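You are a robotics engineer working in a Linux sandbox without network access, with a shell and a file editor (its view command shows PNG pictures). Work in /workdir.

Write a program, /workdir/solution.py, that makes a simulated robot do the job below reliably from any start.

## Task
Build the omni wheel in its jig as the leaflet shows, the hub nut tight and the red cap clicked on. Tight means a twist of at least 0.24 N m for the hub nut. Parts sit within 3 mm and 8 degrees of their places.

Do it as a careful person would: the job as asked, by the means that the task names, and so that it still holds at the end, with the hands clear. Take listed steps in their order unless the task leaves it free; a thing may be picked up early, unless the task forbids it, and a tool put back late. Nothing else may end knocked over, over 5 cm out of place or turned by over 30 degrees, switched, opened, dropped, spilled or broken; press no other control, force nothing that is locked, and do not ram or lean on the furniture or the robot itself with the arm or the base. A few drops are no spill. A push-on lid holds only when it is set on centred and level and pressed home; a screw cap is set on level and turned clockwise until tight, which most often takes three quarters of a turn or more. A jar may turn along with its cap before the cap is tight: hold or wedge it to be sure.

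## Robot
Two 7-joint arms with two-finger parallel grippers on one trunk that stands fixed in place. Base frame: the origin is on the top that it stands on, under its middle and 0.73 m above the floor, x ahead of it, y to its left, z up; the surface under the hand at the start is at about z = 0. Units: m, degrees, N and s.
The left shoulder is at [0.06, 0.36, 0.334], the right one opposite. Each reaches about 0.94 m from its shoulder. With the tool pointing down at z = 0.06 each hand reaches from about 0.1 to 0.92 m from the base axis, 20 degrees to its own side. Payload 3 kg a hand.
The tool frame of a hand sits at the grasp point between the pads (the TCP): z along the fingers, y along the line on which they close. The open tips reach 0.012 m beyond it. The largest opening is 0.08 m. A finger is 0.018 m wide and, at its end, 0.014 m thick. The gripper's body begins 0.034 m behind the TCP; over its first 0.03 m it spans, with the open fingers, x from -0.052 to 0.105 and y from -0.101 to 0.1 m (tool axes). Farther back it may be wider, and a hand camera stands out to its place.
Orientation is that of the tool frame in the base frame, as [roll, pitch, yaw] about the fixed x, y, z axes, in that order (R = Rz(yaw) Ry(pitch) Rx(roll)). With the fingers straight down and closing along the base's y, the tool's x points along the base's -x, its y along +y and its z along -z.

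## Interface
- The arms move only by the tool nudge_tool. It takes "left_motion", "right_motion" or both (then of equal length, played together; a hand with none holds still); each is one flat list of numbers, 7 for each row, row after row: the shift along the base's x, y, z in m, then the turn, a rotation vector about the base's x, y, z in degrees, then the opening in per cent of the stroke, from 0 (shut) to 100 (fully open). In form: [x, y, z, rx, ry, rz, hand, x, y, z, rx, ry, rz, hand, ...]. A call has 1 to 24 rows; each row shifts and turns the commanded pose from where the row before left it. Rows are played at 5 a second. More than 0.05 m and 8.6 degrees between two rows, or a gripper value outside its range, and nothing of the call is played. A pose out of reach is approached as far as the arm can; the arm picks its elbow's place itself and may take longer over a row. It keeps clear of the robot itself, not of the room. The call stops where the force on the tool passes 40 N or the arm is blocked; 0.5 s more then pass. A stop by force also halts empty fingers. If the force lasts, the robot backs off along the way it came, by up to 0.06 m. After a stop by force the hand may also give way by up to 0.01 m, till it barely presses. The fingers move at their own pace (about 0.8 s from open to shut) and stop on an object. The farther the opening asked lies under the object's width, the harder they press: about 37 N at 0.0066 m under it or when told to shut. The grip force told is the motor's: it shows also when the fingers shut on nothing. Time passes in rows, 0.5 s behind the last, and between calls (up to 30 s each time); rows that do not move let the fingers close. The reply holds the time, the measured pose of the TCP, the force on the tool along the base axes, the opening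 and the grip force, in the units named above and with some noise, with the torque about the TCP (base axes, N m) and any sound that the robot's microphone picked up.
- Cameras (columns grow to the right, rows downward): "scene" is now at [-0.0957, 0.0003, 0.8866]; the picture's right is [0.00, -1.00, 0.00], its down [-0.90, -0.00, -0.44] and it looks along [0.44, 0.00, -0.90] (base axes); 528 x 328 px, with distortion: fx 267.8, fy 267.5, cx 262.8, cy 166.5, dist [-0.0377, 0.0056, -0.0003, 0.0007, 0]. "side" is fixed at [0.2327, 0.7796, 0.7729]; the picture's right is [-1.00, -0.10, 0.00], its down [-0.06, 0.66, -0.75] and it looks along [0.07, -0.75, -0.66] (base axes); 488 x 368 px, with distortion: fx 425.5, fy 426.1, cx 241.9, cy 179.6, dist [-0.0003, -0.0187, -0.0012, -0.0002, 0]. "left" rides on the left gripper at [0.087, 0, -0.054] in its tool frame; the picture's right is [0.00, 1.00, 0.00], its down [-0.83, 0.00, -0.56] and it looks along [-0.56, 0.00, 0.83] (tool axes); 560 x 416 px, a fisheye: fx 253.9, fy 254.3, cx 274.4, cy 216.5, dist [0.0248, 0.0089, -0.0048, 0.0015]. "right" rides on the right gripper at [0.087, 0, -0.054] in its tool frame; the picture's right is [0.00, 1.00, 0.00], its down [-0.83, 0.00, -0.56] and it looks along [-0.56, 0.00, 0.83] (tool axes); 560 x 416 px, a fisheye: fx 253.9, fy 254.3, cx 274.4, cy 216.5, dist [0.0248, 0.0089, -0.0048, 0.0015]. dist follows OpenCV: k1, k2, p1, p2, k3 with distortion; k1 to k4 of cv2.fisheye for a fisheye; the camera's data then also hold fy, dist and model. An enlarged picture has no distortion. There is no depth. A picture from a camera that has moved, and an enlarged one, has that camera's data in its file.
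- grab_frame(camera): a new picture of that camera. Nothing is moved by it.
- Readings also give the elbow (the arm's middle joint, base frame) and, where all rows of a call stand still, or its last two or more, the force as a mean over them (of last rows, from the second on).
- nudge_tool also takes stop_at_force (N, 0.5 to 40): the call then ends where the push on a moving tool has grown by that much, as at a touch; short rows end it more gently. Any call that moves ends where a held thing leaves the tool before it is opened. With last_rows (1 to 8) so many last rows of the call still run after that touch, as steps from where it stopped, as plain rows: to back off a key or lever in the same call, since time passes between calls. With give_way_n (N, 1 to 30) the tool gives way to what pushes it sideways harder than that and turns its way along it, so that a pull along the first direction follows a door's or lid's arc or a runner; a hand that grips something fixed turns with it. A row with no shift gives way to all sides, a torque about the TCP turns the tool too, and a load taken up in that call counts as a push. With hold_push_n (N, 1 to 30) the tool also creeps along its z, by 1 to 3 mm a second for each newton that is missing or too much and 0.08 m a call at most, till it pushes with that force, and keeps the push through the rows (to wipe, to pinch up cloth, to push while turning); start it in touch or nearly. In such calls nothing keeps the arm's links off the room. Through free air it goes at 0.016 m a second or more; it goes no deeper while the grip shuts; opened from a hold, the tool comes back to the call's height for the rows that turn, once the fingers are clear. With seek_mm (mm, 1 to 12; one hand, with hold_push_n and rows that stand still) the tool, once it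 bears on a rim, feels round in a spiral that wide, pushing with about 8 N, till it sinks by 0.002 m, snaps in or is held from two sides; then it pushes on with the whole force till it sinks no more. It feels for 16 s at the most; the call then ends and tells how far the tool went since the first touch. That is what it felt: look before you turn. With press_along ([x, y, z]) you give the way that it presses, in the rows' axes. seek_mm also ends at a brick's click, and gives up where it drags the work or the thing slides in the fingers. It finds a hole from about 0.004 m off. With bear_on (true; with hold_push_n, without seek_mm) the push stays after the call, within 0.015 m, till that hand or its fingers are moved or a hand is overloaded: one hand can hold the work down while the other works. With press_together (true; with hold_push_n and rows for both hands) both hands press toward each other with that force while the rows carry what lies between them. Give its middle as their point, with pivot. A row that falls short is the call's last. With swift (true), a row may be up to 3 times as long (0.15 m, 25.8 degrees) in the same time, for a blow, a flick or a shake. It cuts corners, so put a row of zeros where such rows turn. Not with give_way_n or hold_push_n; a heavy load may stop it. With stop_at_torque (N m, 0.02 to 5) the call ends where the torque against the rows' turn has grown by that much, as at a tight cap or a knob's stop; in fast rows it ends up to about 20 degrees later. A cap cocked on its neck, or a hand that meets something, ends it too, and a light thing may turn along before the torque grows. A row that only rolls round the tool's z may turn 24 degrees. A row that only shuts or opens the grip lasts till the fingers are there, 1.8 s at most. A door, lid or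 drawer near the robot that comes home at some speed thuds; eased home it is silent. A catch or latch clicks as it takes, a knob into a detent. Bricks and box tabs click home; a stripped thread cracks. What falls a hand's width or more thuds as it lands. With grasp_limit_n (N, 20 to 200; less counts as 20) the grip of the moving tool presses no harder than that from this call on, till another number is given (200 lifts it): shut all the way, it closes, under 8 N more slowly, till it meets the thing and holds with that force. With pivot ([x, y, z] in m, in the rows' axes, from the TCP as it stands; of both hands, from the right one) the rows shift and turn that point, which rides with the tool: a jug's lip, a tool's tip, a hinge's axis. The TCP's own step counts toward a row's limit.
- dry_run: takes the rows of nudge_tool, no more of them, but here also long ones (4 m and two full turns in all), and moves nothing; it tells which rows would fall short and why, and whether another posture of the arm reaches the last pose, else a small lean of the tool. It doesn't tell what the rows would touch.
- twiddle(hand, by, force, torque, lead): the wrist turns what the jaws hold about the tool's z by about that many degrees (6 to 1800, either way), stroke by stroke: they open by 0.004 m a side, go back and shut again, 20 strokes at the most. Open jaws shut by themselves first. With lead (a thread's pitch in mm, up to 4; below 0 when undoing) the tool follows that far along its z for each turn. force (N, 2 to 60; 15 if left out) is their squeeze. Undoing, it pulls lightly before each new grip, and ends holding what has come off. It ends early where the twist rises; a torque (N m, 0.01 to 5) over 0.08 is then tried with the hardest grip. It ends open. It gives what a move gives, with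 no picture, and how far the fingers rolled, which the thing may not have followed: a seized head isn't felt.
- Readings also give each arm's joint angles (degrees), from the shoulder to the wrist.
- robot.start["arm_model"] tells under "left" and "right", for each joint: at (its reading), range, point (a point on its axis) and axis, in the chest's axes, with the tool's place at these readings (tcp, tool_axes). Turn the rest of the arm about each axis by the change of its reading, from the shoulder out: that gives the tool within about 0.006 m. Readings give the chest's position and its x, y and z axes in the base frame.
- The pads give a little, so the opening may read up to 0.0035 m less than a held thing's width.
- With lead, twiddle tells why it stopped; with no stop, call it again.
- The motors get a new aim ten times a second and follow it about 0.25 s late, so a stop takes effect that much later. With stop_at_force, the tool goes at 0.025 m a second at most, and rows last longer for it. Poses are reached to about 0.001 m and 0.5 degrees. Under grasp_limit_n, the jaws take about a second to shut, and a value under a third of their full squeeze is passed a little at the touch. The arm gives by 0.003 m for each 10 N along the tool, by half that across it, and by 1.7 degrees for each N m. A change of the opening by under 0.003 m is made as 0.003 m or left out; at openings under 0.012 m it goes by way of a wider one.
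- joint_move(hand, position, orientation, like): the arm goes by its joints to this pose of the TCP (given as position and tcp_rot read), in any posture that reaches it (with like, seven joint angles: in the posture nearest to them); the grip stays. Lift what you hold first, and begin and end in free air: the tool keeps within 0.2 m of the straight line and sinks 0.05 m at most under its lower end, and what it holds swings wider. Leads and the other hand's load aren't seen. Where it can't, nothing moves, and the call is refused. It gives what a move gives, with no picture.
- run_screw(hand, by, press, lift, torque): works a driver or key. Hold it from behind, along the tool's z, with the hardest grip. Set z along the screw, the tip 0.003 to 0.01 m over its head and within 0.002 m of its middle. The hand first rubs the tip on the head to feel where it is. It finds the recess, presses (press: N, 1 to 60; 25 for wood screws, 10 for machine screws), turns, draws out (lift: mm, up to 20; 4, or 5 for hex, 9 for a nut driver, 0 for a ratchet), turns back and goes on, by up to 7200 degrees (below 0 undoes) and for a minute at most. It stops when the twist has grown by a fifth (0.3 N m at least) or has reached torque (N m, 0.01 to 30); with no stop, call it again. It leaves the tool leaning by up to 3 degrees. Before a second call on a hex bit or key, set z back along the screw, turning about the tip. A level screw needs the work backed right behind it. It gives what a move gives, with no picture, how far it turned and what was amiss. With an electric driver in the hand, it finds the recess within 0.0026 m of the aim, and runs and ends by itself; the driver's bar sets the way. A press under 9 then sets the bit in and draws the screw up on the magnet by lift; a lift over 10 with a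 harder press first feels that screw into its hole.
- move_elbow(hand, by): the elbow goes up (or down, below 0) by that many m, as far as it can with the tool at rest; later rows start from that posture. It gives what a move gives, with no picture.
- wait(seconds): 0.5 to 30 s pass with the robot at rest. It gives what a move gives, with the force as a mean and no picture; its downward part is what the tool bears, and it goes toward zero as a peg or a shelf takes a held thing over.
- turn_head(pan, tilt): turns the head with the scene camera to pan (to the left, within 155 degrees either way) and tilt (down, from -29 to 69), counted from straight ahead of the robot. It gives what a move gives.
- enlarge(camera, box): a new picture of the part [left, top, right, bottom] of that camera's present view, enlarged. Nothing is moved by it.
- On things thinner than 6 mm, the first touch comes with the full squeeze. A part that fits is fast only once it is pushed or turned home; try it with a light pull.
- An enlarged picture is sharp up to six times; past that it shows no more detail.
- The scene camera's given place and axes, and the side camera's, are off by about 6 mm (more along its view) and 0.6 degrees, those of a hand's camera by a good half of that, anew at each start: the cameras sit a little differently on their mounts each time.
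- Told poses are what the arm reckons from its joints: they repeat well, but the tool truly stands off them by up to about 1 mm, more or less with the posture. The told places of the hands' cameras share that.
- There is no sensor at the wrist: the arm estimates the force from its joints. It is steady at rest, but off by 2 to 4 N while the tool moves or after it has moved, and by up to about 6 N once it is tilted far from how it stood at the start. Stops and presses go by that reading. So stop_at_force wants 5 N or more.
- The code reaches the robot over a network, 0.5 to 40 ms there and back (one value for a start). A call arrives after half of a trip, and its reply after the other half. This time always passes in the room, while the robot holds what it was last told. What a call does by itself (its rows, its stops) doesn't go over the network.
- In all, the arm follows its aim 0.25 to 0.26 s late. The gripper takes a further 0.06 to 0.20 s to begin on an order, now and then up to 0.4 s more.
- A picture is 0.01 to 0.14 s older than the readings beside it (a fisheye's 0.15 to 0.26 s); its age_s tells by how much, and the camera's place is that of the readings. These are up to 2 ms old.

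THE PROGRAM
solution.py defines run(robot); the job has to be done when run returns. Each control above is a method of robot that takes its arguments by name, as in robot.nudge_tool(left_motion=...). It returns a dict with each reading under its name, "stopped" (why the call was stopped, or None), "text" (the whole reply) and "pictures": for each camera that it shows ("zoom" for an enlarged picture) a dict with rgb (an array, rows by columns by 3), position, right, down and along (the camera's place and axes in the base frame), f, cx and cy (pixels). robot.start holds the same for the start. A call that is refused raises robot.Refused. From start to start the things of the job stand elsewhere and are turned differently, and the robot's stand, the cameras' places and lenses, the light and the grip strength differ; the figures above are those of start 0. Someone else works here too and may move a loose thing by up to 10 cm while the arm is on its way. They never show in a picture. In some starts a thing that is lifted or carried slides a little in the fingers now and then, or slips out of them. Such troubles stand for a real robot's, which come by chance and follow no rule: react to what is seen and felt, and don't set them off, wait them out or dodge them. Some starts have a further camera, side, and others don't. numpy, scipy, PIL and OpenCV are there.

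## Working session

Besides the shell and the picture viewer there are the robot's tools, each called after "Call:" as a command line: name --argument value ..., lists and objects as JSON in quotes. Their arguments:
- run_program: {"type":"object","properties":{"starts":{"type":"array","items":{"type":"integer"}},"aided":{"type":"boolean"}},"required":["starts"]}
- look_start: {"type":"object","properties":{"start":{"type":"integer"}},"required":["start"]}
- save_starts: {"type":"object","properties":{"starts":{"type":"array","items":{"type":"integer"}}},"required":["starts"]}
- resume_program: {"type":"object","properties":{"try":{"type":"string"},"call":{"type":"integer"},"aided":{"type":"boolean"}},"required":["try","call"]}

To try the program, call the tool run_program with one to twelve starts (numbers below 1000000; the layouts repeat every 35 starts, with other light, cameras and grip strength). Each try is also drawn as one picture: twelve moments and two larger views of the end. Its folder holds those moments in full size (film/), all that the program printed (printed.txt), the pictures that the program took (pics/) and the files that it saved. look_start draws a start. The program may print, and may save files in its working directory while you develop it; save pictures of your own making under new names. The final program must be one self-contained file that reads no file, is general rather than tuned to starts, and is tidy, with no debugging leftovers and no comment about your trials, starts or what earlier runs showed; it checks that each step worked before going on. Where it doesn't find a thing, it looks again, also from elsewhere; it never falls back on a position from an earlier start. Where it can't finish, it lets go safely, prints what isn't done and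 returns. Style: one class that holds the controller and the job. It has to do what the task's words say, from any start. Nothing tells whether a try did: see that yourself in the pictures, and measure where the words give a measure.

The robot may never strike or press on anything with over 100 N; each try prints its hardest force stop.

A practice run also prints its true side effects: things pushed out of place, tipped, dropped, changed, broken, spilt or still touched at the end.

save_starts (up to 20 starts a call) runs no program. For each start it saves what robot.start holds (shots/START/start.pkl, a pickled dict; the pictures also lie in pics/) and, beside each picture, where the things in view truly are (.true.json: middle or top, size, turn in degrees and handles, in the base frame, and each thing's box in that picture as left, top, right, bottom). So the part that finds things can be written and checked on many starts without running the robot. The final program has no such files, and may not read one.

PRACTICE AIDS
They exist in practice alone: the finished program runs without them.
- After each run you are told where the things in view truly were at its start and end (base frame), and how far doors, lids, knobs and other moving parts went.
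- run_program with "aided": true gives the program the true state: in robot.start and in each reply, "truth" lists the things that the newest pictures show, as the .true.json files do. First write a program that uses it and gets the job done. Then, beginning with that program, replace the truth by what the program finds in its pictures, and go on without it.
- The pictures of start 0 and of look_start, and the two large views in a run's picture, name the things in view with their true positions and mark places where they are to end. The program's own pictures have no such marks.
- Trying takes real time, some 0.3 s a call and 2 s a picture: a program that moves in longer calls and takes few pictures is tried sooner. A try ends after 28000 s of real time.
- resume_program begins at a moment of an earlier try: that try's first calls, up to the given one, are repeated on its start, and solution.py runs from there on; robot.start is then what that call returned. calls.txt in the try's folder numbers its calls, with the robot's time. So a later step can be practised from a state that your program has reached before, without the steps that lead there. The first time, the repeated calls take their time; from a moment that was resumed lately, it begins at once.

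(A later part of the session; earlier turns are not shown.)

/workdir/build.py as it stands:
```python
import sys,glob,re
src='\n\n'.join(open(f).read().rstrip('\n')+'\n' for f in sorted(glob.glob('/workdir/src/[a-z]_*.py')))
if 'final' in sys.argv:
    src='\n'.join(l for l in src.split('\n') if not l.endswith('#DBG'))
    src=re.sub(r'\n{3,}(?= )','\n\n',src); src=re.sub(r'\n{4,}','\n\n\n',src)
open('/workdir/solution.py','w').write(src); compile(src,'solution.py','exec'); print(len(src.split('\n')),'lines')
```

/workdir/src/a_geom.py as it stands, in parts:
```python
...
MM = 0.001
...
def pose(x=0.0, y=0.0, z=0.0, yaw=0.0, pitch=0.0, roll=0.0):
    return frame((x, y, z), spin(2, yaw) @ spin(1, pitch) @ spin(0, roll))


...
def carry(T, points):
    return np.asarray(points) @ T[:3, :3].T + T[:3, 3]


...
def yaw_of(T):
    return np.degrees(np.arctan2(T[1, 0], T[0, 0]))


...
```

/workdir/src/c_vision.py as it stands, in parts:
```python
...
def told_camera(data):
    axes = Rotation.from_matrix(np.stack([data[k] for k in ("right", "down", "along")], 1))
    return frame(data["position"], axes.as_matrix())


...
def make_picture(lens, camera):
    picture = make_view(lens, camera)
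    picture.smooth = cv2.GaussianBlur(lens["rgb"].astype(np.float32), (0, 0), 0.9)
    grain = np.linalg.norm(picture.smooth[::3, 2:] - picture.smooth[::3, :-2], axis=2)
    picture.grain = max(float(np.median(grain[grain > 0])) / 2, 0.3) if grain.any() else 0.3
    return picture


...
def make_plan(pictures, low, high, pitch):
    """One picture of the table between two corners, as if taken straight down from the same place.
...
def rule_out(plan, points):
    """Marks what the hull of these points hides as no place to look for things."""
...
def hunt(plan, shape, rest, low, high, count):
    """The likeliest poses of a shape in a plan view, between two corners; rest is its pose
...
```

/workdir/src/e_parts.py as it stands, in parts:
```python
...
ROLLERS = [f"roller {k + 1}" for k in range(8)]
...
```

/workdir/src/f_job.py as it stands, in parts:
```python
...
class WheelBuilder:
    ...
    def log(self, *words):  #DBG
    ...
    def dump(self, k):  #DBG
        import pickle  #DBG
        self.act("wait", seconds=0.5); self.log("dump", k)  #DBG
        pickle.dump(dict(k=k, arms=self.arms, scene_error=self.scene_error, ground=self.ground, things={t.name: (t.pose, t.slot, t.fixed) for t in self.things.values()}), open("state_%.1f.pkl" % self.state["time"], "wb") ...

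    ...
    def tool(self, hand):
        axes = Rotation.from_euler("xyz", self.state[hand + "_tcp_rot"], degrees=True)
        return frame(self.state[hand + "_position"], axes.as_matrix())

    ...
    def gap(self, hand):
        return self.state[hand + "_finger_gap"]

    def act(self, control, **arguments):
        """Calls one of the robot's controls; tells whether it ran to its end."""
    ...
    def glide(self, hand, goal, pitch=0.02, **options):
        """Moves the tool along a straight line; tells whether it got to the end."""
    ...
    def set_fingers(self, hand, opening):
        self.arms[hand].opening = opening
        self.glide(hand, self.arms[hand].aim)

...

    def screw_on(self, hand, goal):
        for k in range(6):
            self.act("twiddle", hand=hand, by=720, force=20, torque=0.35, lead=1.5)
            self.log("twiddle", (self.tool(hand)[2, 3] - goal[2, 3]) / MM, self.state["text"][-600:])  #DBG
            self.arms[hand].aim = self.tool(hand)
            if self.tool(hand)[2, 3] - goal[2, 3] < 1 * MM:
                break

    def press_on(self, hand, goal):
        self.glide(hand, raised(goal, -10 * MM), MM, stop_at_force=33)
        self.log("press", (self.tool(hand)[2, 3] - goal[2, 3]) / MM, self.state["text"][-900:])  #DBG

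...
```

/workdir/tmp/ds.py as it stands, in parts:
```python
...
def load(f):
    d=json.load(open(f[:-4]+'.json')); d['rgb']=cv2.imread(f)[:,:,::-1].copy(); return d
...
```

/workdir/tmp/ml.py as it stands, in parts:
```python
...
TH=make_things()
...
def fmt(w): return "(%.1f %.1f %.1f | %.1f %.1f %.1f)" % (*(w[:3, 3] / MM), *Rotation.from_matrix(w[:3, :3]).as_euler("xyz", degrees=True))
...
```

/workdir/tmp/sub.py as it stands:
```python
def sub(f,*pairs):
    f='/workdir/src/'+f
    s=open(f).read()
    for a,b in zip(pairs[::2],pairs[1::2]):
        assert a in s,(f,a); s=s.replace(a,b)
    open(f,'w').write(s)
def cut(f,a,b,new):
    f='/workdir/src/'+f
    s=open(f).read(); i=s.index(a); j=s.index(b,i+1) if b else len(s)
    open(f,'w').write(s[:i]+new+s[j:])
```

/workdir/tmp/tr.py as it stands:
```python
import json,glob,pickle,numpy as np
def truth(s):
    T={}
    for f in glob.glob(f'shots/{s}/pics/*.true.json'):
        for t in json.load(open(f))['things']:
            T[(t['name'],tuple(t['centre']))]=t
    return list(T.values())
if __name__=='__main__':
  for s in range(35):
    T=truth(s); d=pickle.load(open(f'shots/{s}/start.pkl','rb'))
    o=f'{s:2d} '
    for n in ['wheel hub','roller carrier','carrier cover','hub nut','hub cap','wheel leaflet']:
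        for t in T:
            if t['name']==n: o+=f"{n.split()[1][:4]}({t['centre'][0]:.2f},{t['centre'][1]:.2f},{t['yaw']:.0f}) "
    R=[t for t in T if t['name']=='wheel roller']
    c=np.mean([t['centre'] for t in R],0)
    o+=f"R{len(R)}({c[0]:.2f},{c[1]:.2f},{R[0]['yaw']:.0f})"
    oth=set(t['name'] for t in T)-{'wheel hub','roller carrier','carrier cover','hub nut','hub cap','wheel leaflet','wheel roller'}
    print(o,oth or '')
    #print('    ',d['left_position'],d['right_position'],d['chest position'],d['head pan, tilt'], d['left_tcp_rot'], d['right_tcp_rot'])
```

```bash
cd /workdir && cp src/f_job.py tmp/f_job_016.py && python3 - <<'E'
exec(open('tmp/sub.py').read())
cut('f_job.py','    def screw_on(self, hand, goal):','    def press_on','''    def tell(self, hand, goal, what):  #DBG
        s = self.state
        r = self.robot.grab_frame(camera=hand)
        tr = [(t["name"], t["centre"], t["yaw"], t["tilt"]) for t in r.get("truth", []) if t["name"] in ("hub nut", "wheel hub")]
        self.log(what, "z", (self.tool(hand)[2, 3] - goal[2, 3]) / MM, "yaw", yaw_of(self.tool(hand)), "F", np.array(s[hand + "_force"]), "T", s[hand + "_ft_torque"], "gap", self.gap(hand) / MM, s[hand + "_gripper_force"], s.get("fingers rolled"), s.get("strokes"), tr)

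    def screw_on(self, hand, goal):
        self.tell(hand, goal, "start")
        self.log(list(self.state))
        for k in range(10):
            ok = self.act("twiddle", hand=hand, by=360, force=20, torque=0.1, lead=1.5)
            self.tell(hand, goal, "twiddle")
            self.arms[hand].aim = self.tool(hand)
            if not ok:
                break
        self.log(self.state["text"])
        arm = self.arms[hand]
        self.set_fingers(hand, 50 * MM)
        self.glide(hand, self.arms[hand].aim @ pose(yaw=-60))
        self.tell(hand, goal, "back")
        for k in range(3):
            self.glide(hand, self.arms[hand].aim @ pose(yaw=2))
            self.tell(hand, goal, "free")
        self.set_fingers(hand, 0)
        self.tell(hand, goal, "shut")
        for k in range(40):
            self.glide(hand, self.arms[hand].aim @ pose(yaw=3))
            self.tell(hand, goal, "turn")
            if abs(self.state[hand + "_ft_torque"][2]) > 0.9:
                break
        self.set_fingers(hand, 50 * MM)
        self.tell(hand, goal, "open")
        raise RuntimeError("end")

''')
E
python3 build.py
```

```text
1407 lines
```

Call:
resume_program --try "016_start26" --call 414 --aided true

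```text
start 26: the program ran to its end; ended at 753 s after 132 calls; force stops 0; side effects: none; picture: runs/017_start26/film.png
truly, at the start (base frame, m): wheel hub middle [0.575, -0.137, 0.046], turned -163.0 degrees; roller carrier middle [0.186, 0.053, 0.008], turned 83.0 degrees; wheel roller middle [0.174, -0.07, 0.02], turned -87.0 degrees; wheel roller middle [0.176, -0.121, 0.02], turned -87.0 degrees; wheel roller middle [0.179, -0.173, 0.02], turned -87.0 degrees; wheel roller middle [0.181, -0.225, 0.02], turned -87.0 degrees; carrier cover middle [0.406, 0.259, 0.01], turned -152.0 degrees; roller carrier middle [0.238, 0.256, 0.008], turned 142.0 degrees; wheel roller middle [0.25, -0.066, 0.02], turned -87.0 degrees; wheel roller middle [0.252, -0.118, 0.02], turned -87.0 degrees; wheel roller middle [0.255, -0.17, 0.02], turned -87.0 degrees; wheel roller middle [0.257, -0.222, 0.02], turned -87.0 degrees; carrier cover middle [0.339, 0.419, 0.01], turned -161.0 degrees; hub nut middle [0.313, -0.296, 0.011], turned 92.0 degrees; hub cap middle [0.41, -0.152, 0.007], turned -106.0 degrees; wheel leaflet middle [0.623, 0.161, 0.133], turned -83.0 degrees
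truly, at the end (base frame, m): wheel hub middle [0.33, 0.1, 0.054], turned -91.0 degrees; roller carrier middle [0.33, 0.1, 0.026], turned 89.0 degrees; wheel roller middle [0.33, 0.141, 0.031], turned -91.0 degrees; wheel roller middle [0.301, 0.07, 0.066], turned -136.0 degrees; wheel roller middle [0.359, 0.07, 0.066], turned -46.0 degrees; wheel roller middle [0.361, 0.129, 0.066], turned -137.0 degrees; carrier cover middle [0.33, 0.1, 0.044], turned 179.0 degrees; roller carrier middle [0.33, 0.1, 0.062], turned 134.0 degrees; wheel roller middle [0.372, 0.099, 0.031], turned 179.0 degrees; wheel roller middle [0.288, 0.101, 0.031], turned 179.0 degrees; wheel roller middle [0.329, 0.058, 0.031], turned -91.0 degrees; wheel roller middle [0.302, 0.13, 0.066], turned -46.0 degrees; carrier cover middle [0.33, 0.1, 0.08], turned -46.0 degrees; hub nut middle [0.33, 0.1, 0.1], turned 93.0 degrees; hub cap middle [0.41, -0.152, 0.007], turned -106.0 degrees; roller holder middle [0.215, -0.146, 0.011], turned -87.0 degrees
Stopped: end. Not done: nut, cap.
```

```bash
cd /workdir && cat runs/017_start26/log.txt | cut -c1-330 | sed 's/wheel hub/hub/; s/hub nut/nut/' | grep -v "^right_\|^chest\|^head"
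```

```text
 487.8 dump 13
 487.8 STEP nut
 487.8    options left 0.09 0.64
 487.8    options right 0.45 4.22
 487.8 pick nut left (313.6 -297.5 14.0 | -180.0 0.0 30.5) [68.9 46.4 0 88.3 -0 45.3 -80.6] 0.64
 494.9    see nut (313.1 -295.6 -0.2 | -0.0 0.0 0.5) off [-0.5 1.9 -0.2 -0 0 -0] score 0.84 cover 1.00
 499.8    see nut (313.1 -295.4 -0.2 | 0.0 -0.0 -149.5) off [-0.1 -0.2 0 0 -0 0] score 0.86 cover 1.00
 500.8    gap 35.00 33.20
 503.3 fit nut left (330.2 100.3 103.8 | 179.9 0.1 61.1) [43.9 -9.2 -0 160.7 0.1 28.3 -75.1] 0.40
 508.8    see nut (329.5 100.1 139.7 | -0.1 -0.4 -119.0) off [0.3 -0.2 0 -0 -0.1 -0] score 0.79 cover 1.00
 508.8    see hub (330.2 100.1 7.7 | -0.1 -0.0 1.0) off [-0.1 -0 -0 -0 -0 -0.1] score 0.66 cover 0.27
 512.9    peck 0 height 8.88 err [-0.1 -0.1] [-0.4 0.3 -0.4]
 512.9 start z 8.88 yaw 61.00 F [-0.4 0.3 -0.4] T [-0.14, 0.2, -0.14] gap 35.00 33.20 None None [('hub', [0.33, 0.1, 0.054], -89.0, 0), ('nut', [0.33, 0.1, 0.109], 122.0, 0)]
 512.9 ['stopped', 'text', 'time', 'left_position', 'left_tcp_rot', 'left_force', 'left_ft_torque', 'left_finger_gap', 'left_gripper_force', 'left_joint angles', 'left_elbow', 'right_position', 'right_tcp_rot', 'right_force', 'right_ft_torque', 'right_finger_gap', 'right_gripper_force', 'right_joint angles', 'right_elbow', "left
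 550.5 twiddle z 7.38 yaw 62.40 F [-0.7 1.1 0.1] T [-0.18, -0.12, -0.21] gap 54.30 0.10 360.00 5 [('hub', [0.33, 0.1, 0.054], -91.0, 0), ('nut', [0.33, 0.1, 0.108], 122.0, 0)]
 579.9 twiddle z 6.28 yaw 62.60 F [1 1.6 -0.3] T [-0.14, 0.27, -0.2] gap 54.30 0.10 360.00 4 [('hub', [0.33, 0.1, 0.054], -91.0, 0), ('nut', [0.33, 0.1, 0.106], 123.0, 0)]
 609.2 twiddle z 5.38 yaw 62.20 F [-0.6 0 -0.5] T [-0.12, -0.02, -0.15] gap 54.30 0.10 360.00 4 [('hub', [0.33, 0.1, 0.054], -91.0, 0), ('nut', [0.33, 0.1, 0.105], 123.0, 0)]
 638.9 twiddle z 4.88 yaw 62.00 F [0 0.4 -0.5] T [-0.05, 0.14, -0.42] gap 54.30 0.10 360.00 4 [('hub', [0.33, 0.1, 0.054], -91.0, 0), ('nut', [0.33, 0.1, 0.103], 124.0, 0)]
 669.2 twiddle z 3.88 yaw 62.10 F [-0.1 0.8 0.3] T [-0.1, 0.0, -0.13] gap 54.30 0.00 360.00 4 [('hub', [0.33, 0.1, 0.054], -91.0, 0), ('nut', [0.33, 0.1, 0.102], 126.0, 0)]
 699.3 twiddle z 3.28 yaw 61.80 F [-0.6 -0.7 -0.7] T [-0.02, -0.04, -0.19] gap 54.30 0.10 360.00 4 [('hub', [0.33, 0.1, 0.054], -91.0, 0), ('nut', [0.33, 0.1, 0.1], 136.0, 0)]
 712.3      stopped: the twist at the wrist rose to the torque asked for
 712.3 twiddle z 3.18 yaw 48.90 F [0.6 0.5 -0.6] T [-0.17, 0.2, -0.16] gap 52.40 0.00 2.00 2 [('hub', [0.33, 0.1, 0.054], -89.0, 0), ('nut', [0.33, 0.1, 0.1], 123.0, 0)]
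 712.3 time: 712.3
left_position: [0.329, 0.0995, 0.1068]
left_tcp_rot: [178.3, 0.0, 48.9]
left_force: [0.6, 0.5, -0.6]
left_mean force: [0.73, 0.55, -0.6]
left_ft_torque: [-0.17, 0.2, -0.16]
left_finger_gap: 0.0524
left_gripper_force: 0.0
left_joint angles: [24.2, -0.1, 19.9, 161.9, -0.3, 16.4, -86.7]
left_elbow: [0.1189, 0.3029, 0.65]
fingers rolled: 2.0
strokes: 2
stopped: the twist at the wrist rose to the torque asked for
 716.5 back z 3.08 yaw 109.00 F [-0.6 -0.1 -0.6] T [-0.07, 0.0, -0.16] gap 49.40 0.00 None None [('hub', [0.33, 0.1, 0.054], -89.0, 0), ('nut', [0.33, 0.1, 0.1], 123.0, 0)]
 717.3 free z 3.18 yaw 106.90 F [0 -0.1 -0.9] T [-0.18, 0.22, -0.27] gap 49.40 0.20 None None [('hub', [0.33, 0.1, 0.054], -89.0, 0), ('nut', [0.33, 0.1, 0.1], 123.0, 0)]
 718.0 free z 3.08 yaw 104.80 F [0.1 0 -0.1] T [-0.18, 0.14, -0.27] gap 49.40 0.00 None None [('hub', [0.33, 0.1, 0.054], -89.0, 0), ('nut', [0.33, 0.1, 0.1], 123.0, 0)]
 718.8 free z 2.98 yaw 103.00 F [-0.5 -0.2 -0.4] T [-0.1, -0.13, -0.2] gap 49.40 0.10 None None [('hub', [0.33, 0.1, 0.054], -89.0, 0), ('nut', [0.33, 0.1, 0.1], 123.0, 0)]
 720.3 shut z 2.98 yaw 103.00 F [0.1 -0.3 -0.2] T [-0.03, 0.01, -0.2] gap 34.60 33.30 None None [('hub', [0.33, 0.1, 0.054], -89.0, 1), ('nut', [0.329, 0.1, 0.101], 123.0, 1)]
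 721.1 turn z 2.98 yaw 100.20 F [-0.3 0.1 -0.4] T [-0.02, 0.07, -0.13] gap 34.60 33.10 None None [('hub', [0.33, 0.1, 0.054], -91.0, 1), ('nut', [0.329, 0.1, 0.101], 120.0, 1)]
 721.9 turn z 2.98 yaw 97.20 F [-0.3 0.2 0.3] T [0.11, 0.14, 0.04] gap 34.60 33.00 None None [('hub', [0.33, 0.1, 0.054], -91.0, 1), ('nut', [0.329, 0.1, 0.101], 117.0, 1)]
 722.6 turn z 3.08 yaw 94.00 F [-1.5 -0.1 1.5] T [-0.1, 0.22, 0.06] gap 34.60 33.10 None None [('hub', [0.33, 0.1, 0.054], -91.0, 0), ('nut', [0.329, 0.1, 0.101], 113.0, 0)]
 723.4 turn z 3.08 yaw 91.40 F [-2 1 0.8] T [-0.1, 0.2, 0.29] gap 34.60 32.90 None None [('hub', [0.33, 0.1, 0.054], -91.0, 1), ('nut', [0.329, 0.1, 0.101], 111.0, 1)]
 724.2 turn z 3.08 yaw 88.50 F [-1.9 1 1.2] T [-0.17, 0.09, 0.03] gap 34.60 32.90 None None [('hub', [0.329, 0.1, 0.054], -91.0, 1), ('nut', [0.329, 0.1, 0.101], 108.0, 1)]
 725.0 turn z 3.08 yaw 85.40 F [-3 0.2 1.1] T [-0.15, 0.29, 0.22] gap 34.60 32.70 None None [('hub', [0.329, 0.1, 0.054], -91.0, 1), ('nut', [0.329, 0.1, 0.101], 105.0, 1)]
 725.8 turn z 2.88 yaw 82.50 F [-0.8 0.7 0.6] T [-0.21, 0.34, 0.18] gap 34.60 33.10 None None [('hub', [0.329, 0.1, 0.054], -91.0, 1), ('nut', [0.329, 0.1, 0.101], 102.0, 1)]
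 726.6 turn z 2.88 yaw 79.60 F [-3.1 0.4 0.9] T [-0.1, 0.39, 0.1] gap 34.60 32.90 None None [('hub', [0.33, 0.1, 0.054], -91.0, 1), ('nut', [0.329, 0.1, 0.101], 99.0, 1)]
 727.3 turn z 2.88 yaw 76.60 F [-0.9 0.8 -0.4] T [0.04, 0.18, 0.19] gap 34.60 33.00 None None [('hub', [0.33, 0.1, 0.054], -91.0, 1), ('nut', [0.329, 0.1, 0.101], 97.0, 1)]
 728.1 turn z 2.88 yaw 73.60 F [0.3 2.9 -0.2] T [-0.01, 0.32, 0.23] gap 35.00 32.70 None None [('hub', [0.329, 0.1, 0.054], -91.0, 1), ('nut', [0.329, 0.1, 0.101], 97.0, 1)]
 728.9 turn z 2.88 yaw 70.50 F [-0.4 0.1 -0.4] T [-0.1, 0.1, 0.18] gap 35.00 32.80 None None [('hub', [0.329, 0.1, 0.054], -91.0, 1), ('nut', [0.329, 0.1, 0.101], 97.0, 1)]
 729.7 turn z 2.88 yaw 67.40 F [0.2 -0.1 -0.7] T [-0.1, 0.07, 0.03] gap 35.00 33.50 None None [('hub', [0.33, 0.1, 0.054], -91.0, 1), ('nut', [0.329, 0.1, 0.101], 97.0, 1)]
 730.5 turn z 2.88 yaw 64.10 F [0.8 0.5 -0.7] T [-0.27, 0.19, 0.19] gap 35.00 33.10 None None [('hub', [0.33, 0.1, 0.054], -91.0, 1), ('nut', [0.329, 0.1, 0.101], 97.0, 1)]
 731.3 turn z 2.88 yaw 61.20 F [1.2 0.2 -0.1] T [-0.25, 0.12, -0.2] gap 35.00 33.00 None None [('hub', [0.33, 0.1, 0.054], -91.0, 1), ('nut', [0.329, 0.1, 0.1], 97.0, 1)]
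 732.1 turn z 2.78 yaw 57.90 F [-0.2 -0.2 0] T [-0.04, 0.39, -0.08] gap 34.60 32.80 None None [('hub', [0.33, 0.1, 0.054], -91.0, 0), ('nut', [0.33, 0.1, 0.1], 97.0, 0)]
 732.9 turn z 2.78 yaw 54.90 F [0.6 0.2 -0.7] T [-0.18, 0.13, -0.08] gap 34.60 33.20 None None [('hub', [0.33, 0.1, 0.054], -91.0, 0), ('nut', [0.33, 0.1, 0.1], 97.0, 0)]
 733.7 turn z 2.78 yaw 52.20 F [-0.7 -0.2 0] T [-0.05, 0.2, 0.08] gap 34.20 33.30 None None [('hub', [0.33, 0.1, 0.054], -91.0, 0), ('nut', [0.33, 0.1, 0.1], 97.0, 0)]
 734.5 turn z 2.78 yaw 49.90 F [0.1 -0.8 0.5] T [-0.12, 0.21, 0.31] gap 34.20 33.30 None None [('hub', [0.33, 0.1, 0.054], -91.0, 0), ('nut', [0.33, 0.1, 0.1], 97.0, 0)]
 735.3 turn z 2.78 yaw 46.90 F [-0.8 -0.8 -0.2] T [-0.11, 0.19, 0.31] gap 34.60 32.90 None None [('hub', [0.33, 0.1, 0.054], -91.0, 0), ('nut', [0.33, 0.1, 0.1], 95.0, 0)]
 736.1 turn z 2.88 yaw 43.70 F [0.6 -0.5 -0.2] T [-0.13, 0.25, 0.24] gap 34.60 33.00 None None [('hub', [0.33, 0.1, 0.054], -91.0, 0), ('nut', [0.33, 0.1, 0.1], 95.0, 0)]
 736.9 turn z 2.88 yaw 40.40 F [0.2 -0.9 0.6] T [0.02, 0.03, 0.16] gap 35.00 33.20 None None [('hub', [0.33, 0.1, 0.054], -91.0, 0), ('nut', [0.33, 0.1, 0.1], 94.0, 0)]
 737.6 turn z 2.88 yaw 37.50 F [-0.5 1.9 1.6] T [0.02, 0.12, 0.02] gap 35.00 33.50 None None [('hub', [0.33, 0.1, 0.054], -91.0, 0), ('nut', [0.33, 0.1, 0.1], 94.0, 0)]
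 738.4 turn z 2.88 yaw 34.30 F [-1.1 -0.1 0.4] T [-0.13, 0.05, 0.03] gap 35.00 32.90 None None [('hub', [0.33, 0.1, 0.054], -91.0, 0), ('nut', [0.33, 0.1, 0.1], 94.0, 0)]
 739.2 turn z 2.88 yaw 31.40 F [0 0.9 0.3] T [-0.21, 0.05, 0.04] gap 35.00 32.50 None None [('hub', [0.33, 0.1, 0.054], -91.0, 0), ('nut', [0.33, 0.1, 0.1], 94.0, 0)]
 740.0 turn z 2.88 yaw 28.10 F [0.1 0.6 0.7] T [-0.27, 0.01, -0.21] gap 35.00 32.50 None None [('hub', [0.33, 0.1, 0.054], -91.0, 0), ('nut', [0.33, 0.1, 0.1], 94.0, 0)]
 740.8 turn z 2.88 yaw 25.00 F [0 0.6 0.5] T [-0.2, 0.24, -0.17] gap 34.60 33.30 None None [('hub', [0.33, 0.1, 0.054], -91.0, 0), ('nut', [0.33, 0.1, 0.1], 94.0, 0)]
 741.5 turn z 2.88 yaw 21.90 F [-0.8 0.8 0] T [-0.14, 0.08, -0.18] gap 34.20 33.00 None None [('hub', [0.33, 0.1, 0.054], -91.0, 0), ('nut', [0.33, 0.1, 0.1], 94.0, 0)]
 742.3 turn z 2.88 yaw 19.30 F [-2.7 0.3 0.1] T [-0.04, 0.06, 0.09] gap 34.20 32.90 None None [('hub', [0.33, 0.1, 0.054], -91.0, 0), ('nut', [0.33, 0.1, 0.1], 94.0, 0)]
 743.1 turn z 2.88 yaw 16.90 F [-1.3 0.2 -0.7] T [-0.22, 0.2, 0.3] gap 34.20 33.10 None None [('hub', [0.33, 0.1, 0.054], -91.0, 0), ('nut', [0.33, 0.1, 0.1], 94.0, 0)]
 743.8 turn z 2.88 yaw 13.80 F [-0.5 0.1 0] T [-0.18, 0.17, 0.18] gap 34.60 33.20 None None [('hub', [0.33, 0.1, 0.054], -91.0, 0), ('nut', [0.33, 0.1, 0.1], 94.0, 0)]
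 744.6 turn z 2.88 yaw 10.40 F [0.9 0.1 -0.1] T [-0.07, 0.35, 0.16] gap 35.00 32.90 None None [('hub', [0.33, 0.1, 0.054], -91.0, 0), ('nut', [0.33, 0.1, 0.1], 94.0, 0)]
 745.4 turn z 2.88 yaw 7.40 F [-1.1 2.9 -0.9] T [0.11, 0.09, 0.12] gap 35.00 33.40 None None [('hub', [0.33, 0.1, 0.054], -91.0, 0), ('nut', [0.33, 0.1, 0.1], 94.0, 0)]
 746.2 turn z 2.78 yaw 4.30 F [-0.1 0.7 -0.8] T [-0.12, 0.0, 0.05] gap 35.00 32.30 None None [('hub', [0.33, 0.1, 0.054], -91.0, 0), ('nut', [0.33, 0.1, 0.1], 94.0, 0)]
 747.0 turn z 2.78 yaw 1.60 F [-1 2.9 -0.1] T [-0.02, 0.16, 0.16] gap 35.00 33.00 None None [('hub', [0.33, 0.1, 0.054], -91.0, 0), ('nut', [0.33, 0.1, 0.1], 94.0, 0)]
 747.8 turn z 2.78 yaw -1.90 F [-3.5 0.3 0.2] T [0.02, 0.06, -0.11] gap 35.00 32.60 None None [('hub', [0.33, 0.1, 0.054], -91.0, 0), ('nut', [0.33, 0.1, 0.1], 94.0, 0)]
 748.6 turn z 2.78 yaw -4.70 F [-0.4 2.4 -0.5] T [-0.06, 0.09, -0.01] gap 34.60 32.90 None None [('hub', [0.33, 0.1, 0.054], -91.0, 0), ('nut', [0.33, 0.099, 0.1], 94.0, 0)]
 749.4 turn z 2.68 yaw -8.00 F [0.3 2.2 0] T [-0.16, 0.11, -0.01] gap 34.60 32.80 None None [('hub', [0.33, 0.1, 0.054], -91.0, 0), ('nut', [0.33, 0.1, 0.1], 94.0, 0)]
 750.2 turn z 2.78 yaw -10.40 F [-0.3 1.9 0.3] T [-0.26, -0.04, 0.21] gap 34.20 32.90 None None [('hub', [0.33, 0.1, 0.054], -91.0, 0), ('nut', [0.33, 0.1, 0.1], 94.0, 0)]
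 751.0 turn z 2.78 yaw -13.30 F [-0.6 1.5 -0.2] T [-0.23, -0.11, 0.38] gap 34.20 32.90 None None [('hub', [0.33, 0.1, 0.054], -91.0, 0), ('nut', [0.33, 0.1, 0.1], 93.0, 0)]
 751.7 turn z 2.78 yaw -16.20 F [-0.3 3.2 -0.6] T [0.13, 0.15, 0.36] gap 34.60 33.20 None None [('hub', [0.33, 0.1, 0.054], -91.0, 0), ('nut', [0.33, 0.1, 0.1], 93.0, 0)]
 752.9 open z 2.98 yaw -17.30 F [0 0.5 -0.8] T [-0.06, 0.11, -0.23] gap 49.40 0.10 None None [('hub', [0.33, 0.1, 0.054], -91.0, 0), ('nut', [0.33, 0.1, 0.1], 93.0, 0)]
 752.9 FAILED end
```

```bash
cd /workdir && cp tmp/f_job_016.py src/f_job.py && cat tmp/ds.py | head -60; cat tmp/h5.py | head -50; cat tmp/ml.py
```

```text
import glob,json,cv2,numpy as np,sys,pickle
sys.path.insert(0,'/workdir/tmp')
from tr import truth
def load(f):
    d=json.load(open(f[:-4]+'.json')); d['rgb']=cv2.imread(f)[:,:,::-1].copy(); return d
def tiles(run): return [load(f) for f in sorted(glob.glob(run+'/pics/*_zoom.png'))][:9]
RUNS=sorted(glob.glob('/workdir/runs/009_*')+glob.glob('/workdir/runs/010_*'),key=lambda r:int(r.split('start')[-1]))
def layout(run): return int(run.split('start')[-1])%35
exec(open('tmp/ds.py').read())
for f in 'a_geom b_shapes c_vision d_arm'.split(): exec(open(f'src/{f}.py').read())
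ims=[]
S=leaflet_shape()
for r in RUNS:
    P=[make_picture(d,told_camera(d)) for d in tiles(r)]
    V=make_plan(P,(-.1,-.75),(1.1,.8),.00125); T=truth(layout(r))
    t=[t for t in T if t['name']=='wheel leaflet']
    im=np.clip(V.lens['rgb'][:,:,::-1]*1.3,0,255).astype(np.uint8).copy()
    F=hunt(V,S,pose(),(-.05,-.65),(.85,.7),3)
    print([(round(f.score,2),f.pose[:2,3].round(3),round(yaw_of(f.pose))) for f in F[:2]],t and (t[0]['centre'],t[0]['yaw']))
    for p in edges_in(V,S,F[0].pose)[0]: cv2.circle(im,tuple(p.astype(int)),2,(0,0,255),-1)
    ims.append(cv2.resize(im,None,fx=.5,fy=.5,interpolation=cv2.INTER_AREA))
cv2.imwrite('tmp/a.png',np.vstack([np.hstack(ims[:4]),np.hstack(ims[4:8])]))
import pickle,glob,sys,time
for f in sorted(glob.glob('/workdir/src/[a-e]_*.py')): exec(open(f).read())
TH=make_things()
def ms(*runs):
    out=[]
    for r in runs:
        for f in sorted(glob.glob(f'/workdir/runs/{r}/m*.pkl')):
            m=Record(**pickle.load(open(f,'rb'))); m.file=f[14:]; out.append(m)
    return out
def others(m):
    o=[(TH[n].shape,p) for n,p in m.poses.items() if n!=m.name and apart(p,m.tool)<.13]
    if m.load and m.load[0]!=m.name: o.append((TH[m.load[0]].shape,m.tool@m.load[1]))
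    return o+[(fingers_shape(m.gap),m.tool)]
def pic(m): return make_picture(m.lens,m.camera)
def fmt(w): return "(%.1f %.1f %.1f | %.1f %.1f %.1f)" % (*(w[:3, 3] / MM), *Rotation.from_matrix(w[:3, :3]).as_euler("xyz", degrees=True))
def draw(m,shape,place,sc=1.5,crop=True):
    p=pic(m); im=np.clip(m.lens['rgb'][:,:,::-1]*(110/max(np.median(m.lens['rgb']),60)),0,255).astype(np.uint8); im=cv2.resize(im,None,fx=sc,fy=sc,interpolation=cv2.INTER_CUBIC)
    for q in edges_in(p,shape,place,others(m))[0]: cv2.circle(im,tuple(np.rint(((q+.5)*sc-.5)*8).astype(int).tolist()),7,(0,255,0),-1,cv2.LINE_AA,3)
    return im
def sheet(ims,nc,out='/workdir/tmp/a.png'):
    h=max(i.shape[0] for i in ims); w=max(i.shape[1] for i in ims); o=[]
    for i in ims: c=np.zeros((h,w,3),np.uint8); c[:i.shape[0],:i.shape[1]]=i; o.append(c)
    while len(o)%nc: o.append(o[0]*0)
    cv2.imwrite(out,np.vstack([np.hstack(o[i:i+nc]) for i in range(0,len(o),nc)]))
def dims(M,fn,x,free,z,n=3,sig=spread(3,3,.15,.1,.1,3),w0=2.5):
    P=[pic(m) for m in M]; O=[others(m) for m in M]; T=[pose(*m.pose[:2,3],z(m),yaw_of(m.pose)) for m in M]; T0=list(T)
    def alledges(s,eye): return np.vstack([s.edges]+[moved(contour(h,r,carry(inverse(t),eye)/MM),t) for h,r,t in s.rounds])
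    for it in range(n):
        s=fn(x); S=[fn({**x,k:x[k]+.002}) for k in free]; k=len(free); N=k+6*len(M); H=np.zeros((N,N)); g=np.zeros(N); sc=[]
        for i,(p,o,t) in enumerate(zip(P,O,T)):
            eye=carry(inverse(t),p.camera[:3,3]); E=alledges(s,eye); px,nn,J,_=edges_in(p,s,t,o)
            allpx=project(p,carry(t,E[:,:3]*MM)); idx=np.linalg.norm(px[:,None]-allpx,axis=2).argmin(1)
            D=np.stack([((project(p,carry(t,alledges(q,eye)[idx,:3]*MM))-px)*nn).sum(1)/.002 for q in S],1)
            of,st=colour_steps(p,px,nn,9); w=st*np.exp(-.5*(of/(w0 if it<n-2 else 1.3))**2); b=w.argmax(1); r=np.arange(len(px)); w=w[r,b]; sc.append(w.mean())
            A=np.zeros((len(px),N)); A[:,:k]=D; A[:,k+6*i:k+6*i+6]=J; H+=A.T*w@A/4; g+=A.T*w@of[r,b]/4
            sl=slice(k+6*i,k+6*i+6); H[sl,sl]+=np.diag(1/sig**2); g[sl]+=twist_between(t,T0[i])/sig**2
        H[:k,:k]+=np.eye(k)*.5; d=np.linalg.solve(H,g); x={**x,**{a:x[a]+e for a,e in zip(free,d)}}
        T=[twisted(t,d[k+6*i:k+6*i+6]) for i,t in enumerate(T)]
    print({a:round(float(x[a]),2) for a in free},np.round(sc,2),np.round([t[2,3]/MM for t in T],1)); return x,T
```

```bash
cd /workdir && cat > tmp/lay.py <<'E'
exec(open('tmp/ml.py').read())
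sys.path.insert(0,'tmp')
from tr import truth
L={}
for s in range(35):
    T=truth(s); d=pickle.load(open(f'shots/{s}/start.pkl','rb')); lens=d['pictures']['scene']
    V=make_plan([make_picture(lens,told_camera(lens))],(-.1,-.75),(1.1,.8),.002)
    P={}
    def g(n): return [pose(*t['centre'][:2],0,t['yaw']) for t in T if t['name']==n]
    for n,k in (('wheel hub','hub'),('hub nut','nut'),('hub cap','cap'),('wheel leaflet','leaflet')):
        if g(n): P[k]=g(n)[0]
    P['blue carrier'],P['yellow carrier']=g('roller carrier'); P['blue cover'],P['yellow cover']=g('carrier cover')
    R=g('wheel roller'); P['rack']=pose(*np.mean([r[:2,3] for r in R],0),0,yaw_of(R[0]))
    for n,p in P.items():
        if n!='leaflet': rule_out(V,carry(p,TH[n].shape.points))
    F=hunt(V,TH['jig'].shape,pose(),(.1,-.4),(.7,.4),4)
    P['jig']=F[0].pose
    if 'leaflet' not in P: P['leaflet']=hunt(V,TH['leaflet'].shape,pose(),(.4,-.4),(.75,.4),3)[0].pose
    print(s,[(round(f.score,2),(f.pose[:2,3]*1000).round().tolist(),round(yaw_of(f.pose))) for f in F[:2]],fmt(P['leaflet']),len(R),set(TH)-set(P)-set(ROLLERS))
    L[s]=P
pickle.dump(L,open('tmp/layouts.pkl','wb'))
E
python3 tmp/lay.py; grep -h "hub nut" runs/010_start57/*.txt | head -3; ls runs/010_start57
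```

```text
0 [(np.float64(0.54), [321.0, -6.0], 0), (np.float64(0.35), [596.0, -174.0], 0)] (618.0 -20.0 0.0 | 0.0 0.0 -85.0) 8 set()
1 [(np.float64(0.62), [322.0, 105.0], -1), (np.float64(0.39), [669.0, 343.0], 9)] (621.0 148.0 0.0 | 0.0 0.0 -84.0) 8 set()
2 [(np.float64(0.6), [357.0, -23.0], 0), (np.float64(0.38), [283.0, 257.0], 86)] (422.0 278.0 0.0 | 0.0 0.0 -4.0) 8 set()
3 [(np.float64(0.62), [320.0, -86.0], 0), (np.float64(0.36), [593.0, -251.0], 84)] (626.0 -117.0 0.0 | 0.0 0.0 -87.0) 8 set()
4 [(np.float64(0.64), [285.0, -163.0], 0), (np.float64(0.38), [679.0, -265.0], 2)] (598.1 -161.3 -0.0 | 0.0 -0.0 -86.0) 8 set()
5 [(np.float64(0.47), [339.0, 18.0], 0), (np.float64(0.32), [175.0, 27.0], 4)] (620.0 74.0 0.0 | 0.0 0.0 -85.0) 8 set()
6 [(np.float64(0.49), [341.0, -110.0], 0), (np.float64(0.31), [656.0, -313.0], 90)] (578.0 -111.0 0.0 | 0.0 0.0 -90.0) 8 set()
7 [(np.float64(0.56), [332.0, -96.0], 0), (np.float64(0.36), [613.0, 48.0], 5)] (645.0 -100.0 0.0 | 0.0 0.0 -87.0) 8 set()
8 [(np.float64(0.63), [280.0, -42.0], 0), (np.float64(0.41), [661.0, 133.0], 7)] (590.0 -40.0 0.0 | 0.0 0.0 -90.0) 8 set()
9 [(np.float64(0.52), [334.0, 111.0], -1), (np.float64(0.33), [573.0, 49.0], 86)] (607.0 86.0 0.0 | 0.0 0.0 -93.0) 8 set()
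10 [(np.float64(0.61), [313.0, -3.0], -1), (np.float64(0.34), [548.0, -256.0], 81)] (611.0 -108.0 0.0 | 0.0 0.0 -97.0) 8 set()
11 [(np.float64(0.55), [342.0, 208.0], 0), (np.float64(0.42), [529.0, 130.0], -3)] (559.0 261.0 0.0 | 0.0 0.0 -93.0) 8 set()
12 [(np.float64(0.61), [276.0, 249.0], 0), (np.float64(0.43), [521.0, 135.0], -2)] (557.0 268.0 0.0 | 0.0 0.0 -93.0) 8 set()
13 [(np.float64(0.59), [343.0, -103.0], -1), (np.float64(0.35), [701.0, -13.0], 7)] (616.0 -152.0 0.0 | 0.0 0.0 -83.0) 8 set()
14 [(np.float64(0.58), [452.0, -5.0], 0), (np.float64(0.34), [393.0, 264.0], 87)] (541.0 268.0 0.0 | 0.0 0.0 -3.0) 8 set()
15 [(np.float64(0.65), [337.0, 2.0], 0), (np.float64(0.37), [617.0, -146.0], 78)] (642.0 -7.0 0.0 | 0.0 0.0 -93.0) 8 set()
16 [(np.float64(0.37), [346.0, -116.0], 0), (np.float64(0.32), [694.0, -41.0], 2)] (622.0 -170.0 0.0 | 0.0 0.0 -91.0) 8 set()
17 [(np.float64(0.58), [335.0, 119.0], -1), (np.float64(0.36), [587.0, 14.0], 81)] (620.0 41.0 0.0 | 0.0 0.0 -98.0) 8 set()
18 [(np.float64(0.54), [337.0, -1.0], 0), (np.float64(0.35), [678.0, -289.0], 79)] (611.0 -95.0 0.0 | 0.0 0.0 -97.0) 8 set()
19 [(np.float64(0.49), [358.0, -47.0], 1), (np.float64(0.34), [615.0, -246.0], 73)] (623.0 -101.0 0.0 | 0.0 0.0 -96.0) 8 set()
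20 [(np.float64(0.67), [326.0, 91.0], 0), (np.float64(0.41), [588.0, -51.0], -4)] (609.0 109.0 0.0 | 0.0 0.0 -86.0) 8 set()
21 [(np.float64(0.51), [332.0, -1.0], 0), (np.float64(0.36), [682.0, -261.0], -1)] (602.0 -74.0 0.0 | 0.0 0.0 -93.0) 8 set()
22 [(np.float64(0.68), [337.0, -144.0], 0), (np.float64(0.35), [609.0, -315.0], 79)] (612.0 -161.0 0.0 | 0.0 0.0 -85.0) 8 {'nut'}
23 [(np.float64(0.59), [340.0, 103.0], 0), (np.float64(0.36), [599.0, 13.0], -3)] (610.0 154.0 0.0 | 0.0 0.0 -91.0) 8 set()
24 [(np.float64(0.59), [336.0, 5.0], 0), (np.float64(0.32), [597.0, -251.0], 78)] (615.0 -99.0 0.0 | 0.0 0.0 -82.0) 8 set()
25 [(np.float64(0.54), [279.0, 61.0], 0), (np.float64(0.37), [539.0, -109.0], 2)] (570.0 23.0 0.0 | 0.0 0.0 -88.0) 8 set()
26 [(np.float64(0.52), [339.0, 95.0], 0), (np.float64(0.39), [614.0, 10.0], 8)] (623.0 161.0 0.0 | 0.0 0.0 -83.0) 8 set()
27 [(np.float64(0.5), [322.0, -91.0], -1), (np.float64(0.29), [616.0, -290.0], 2)] (645.0 -109.0 0.0 | 0.0 0.0 -89.0) 8 set()
28 [(np.float64(0.59), [334.0, 104.0], 0), (np.float64(0.38), [674.0, 49.0], 90)] (582.0 89.0 0.0 | 0.0 0.0 -83.0) 8 set()
29 [(np.float64(0.54), [281.0, -5.0], 0), (np.float64(0.37), [626.0, -142.0], 0)] (572.0 28.7 0.0 | 0.0 0.0 -93.4) 8 set()
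30 [(np.float64(0.61), [271.0, 44.0], 0), (np.float64(0.39), [600.0, -193.0], 73)] (567.0 -14.0 0.0 | 0.0 0.0 -98.0) 8 set()
31 [(np.float64(0.47), [462.0, -9.0], 1), (np.float64(0.35), [309.0, 258.0], 86)] (445.0 269.0 0.0 | 0.0 0.0 -4.0) 8 set()
32 [(np.float64(0.69), [289.0, 157.0], 0), (np.float64(0.4), [505.0, -82.0], 79)] (552.0 45.0 0.0 | 0.0 0.0 -101.0) 8 set()
33 [(np.float64(0.55), [336.0, -4.0], 0), (np.float64(0.36), [554.0, -106.0], 89)] (583.7 30.9 0.0 | -0.0 0.0 -92.5) 8 set()
34 [(np.float64(0.71), [344.0, -4.0], 0), (np.float64(0.39), [697.0, -118.0], -1)] (606.0 -40.0 0.0 | 0.0 0.0 -91.0) 8 set()
calls.txt
film
film.png
pics
printed.txt
solution.py
```

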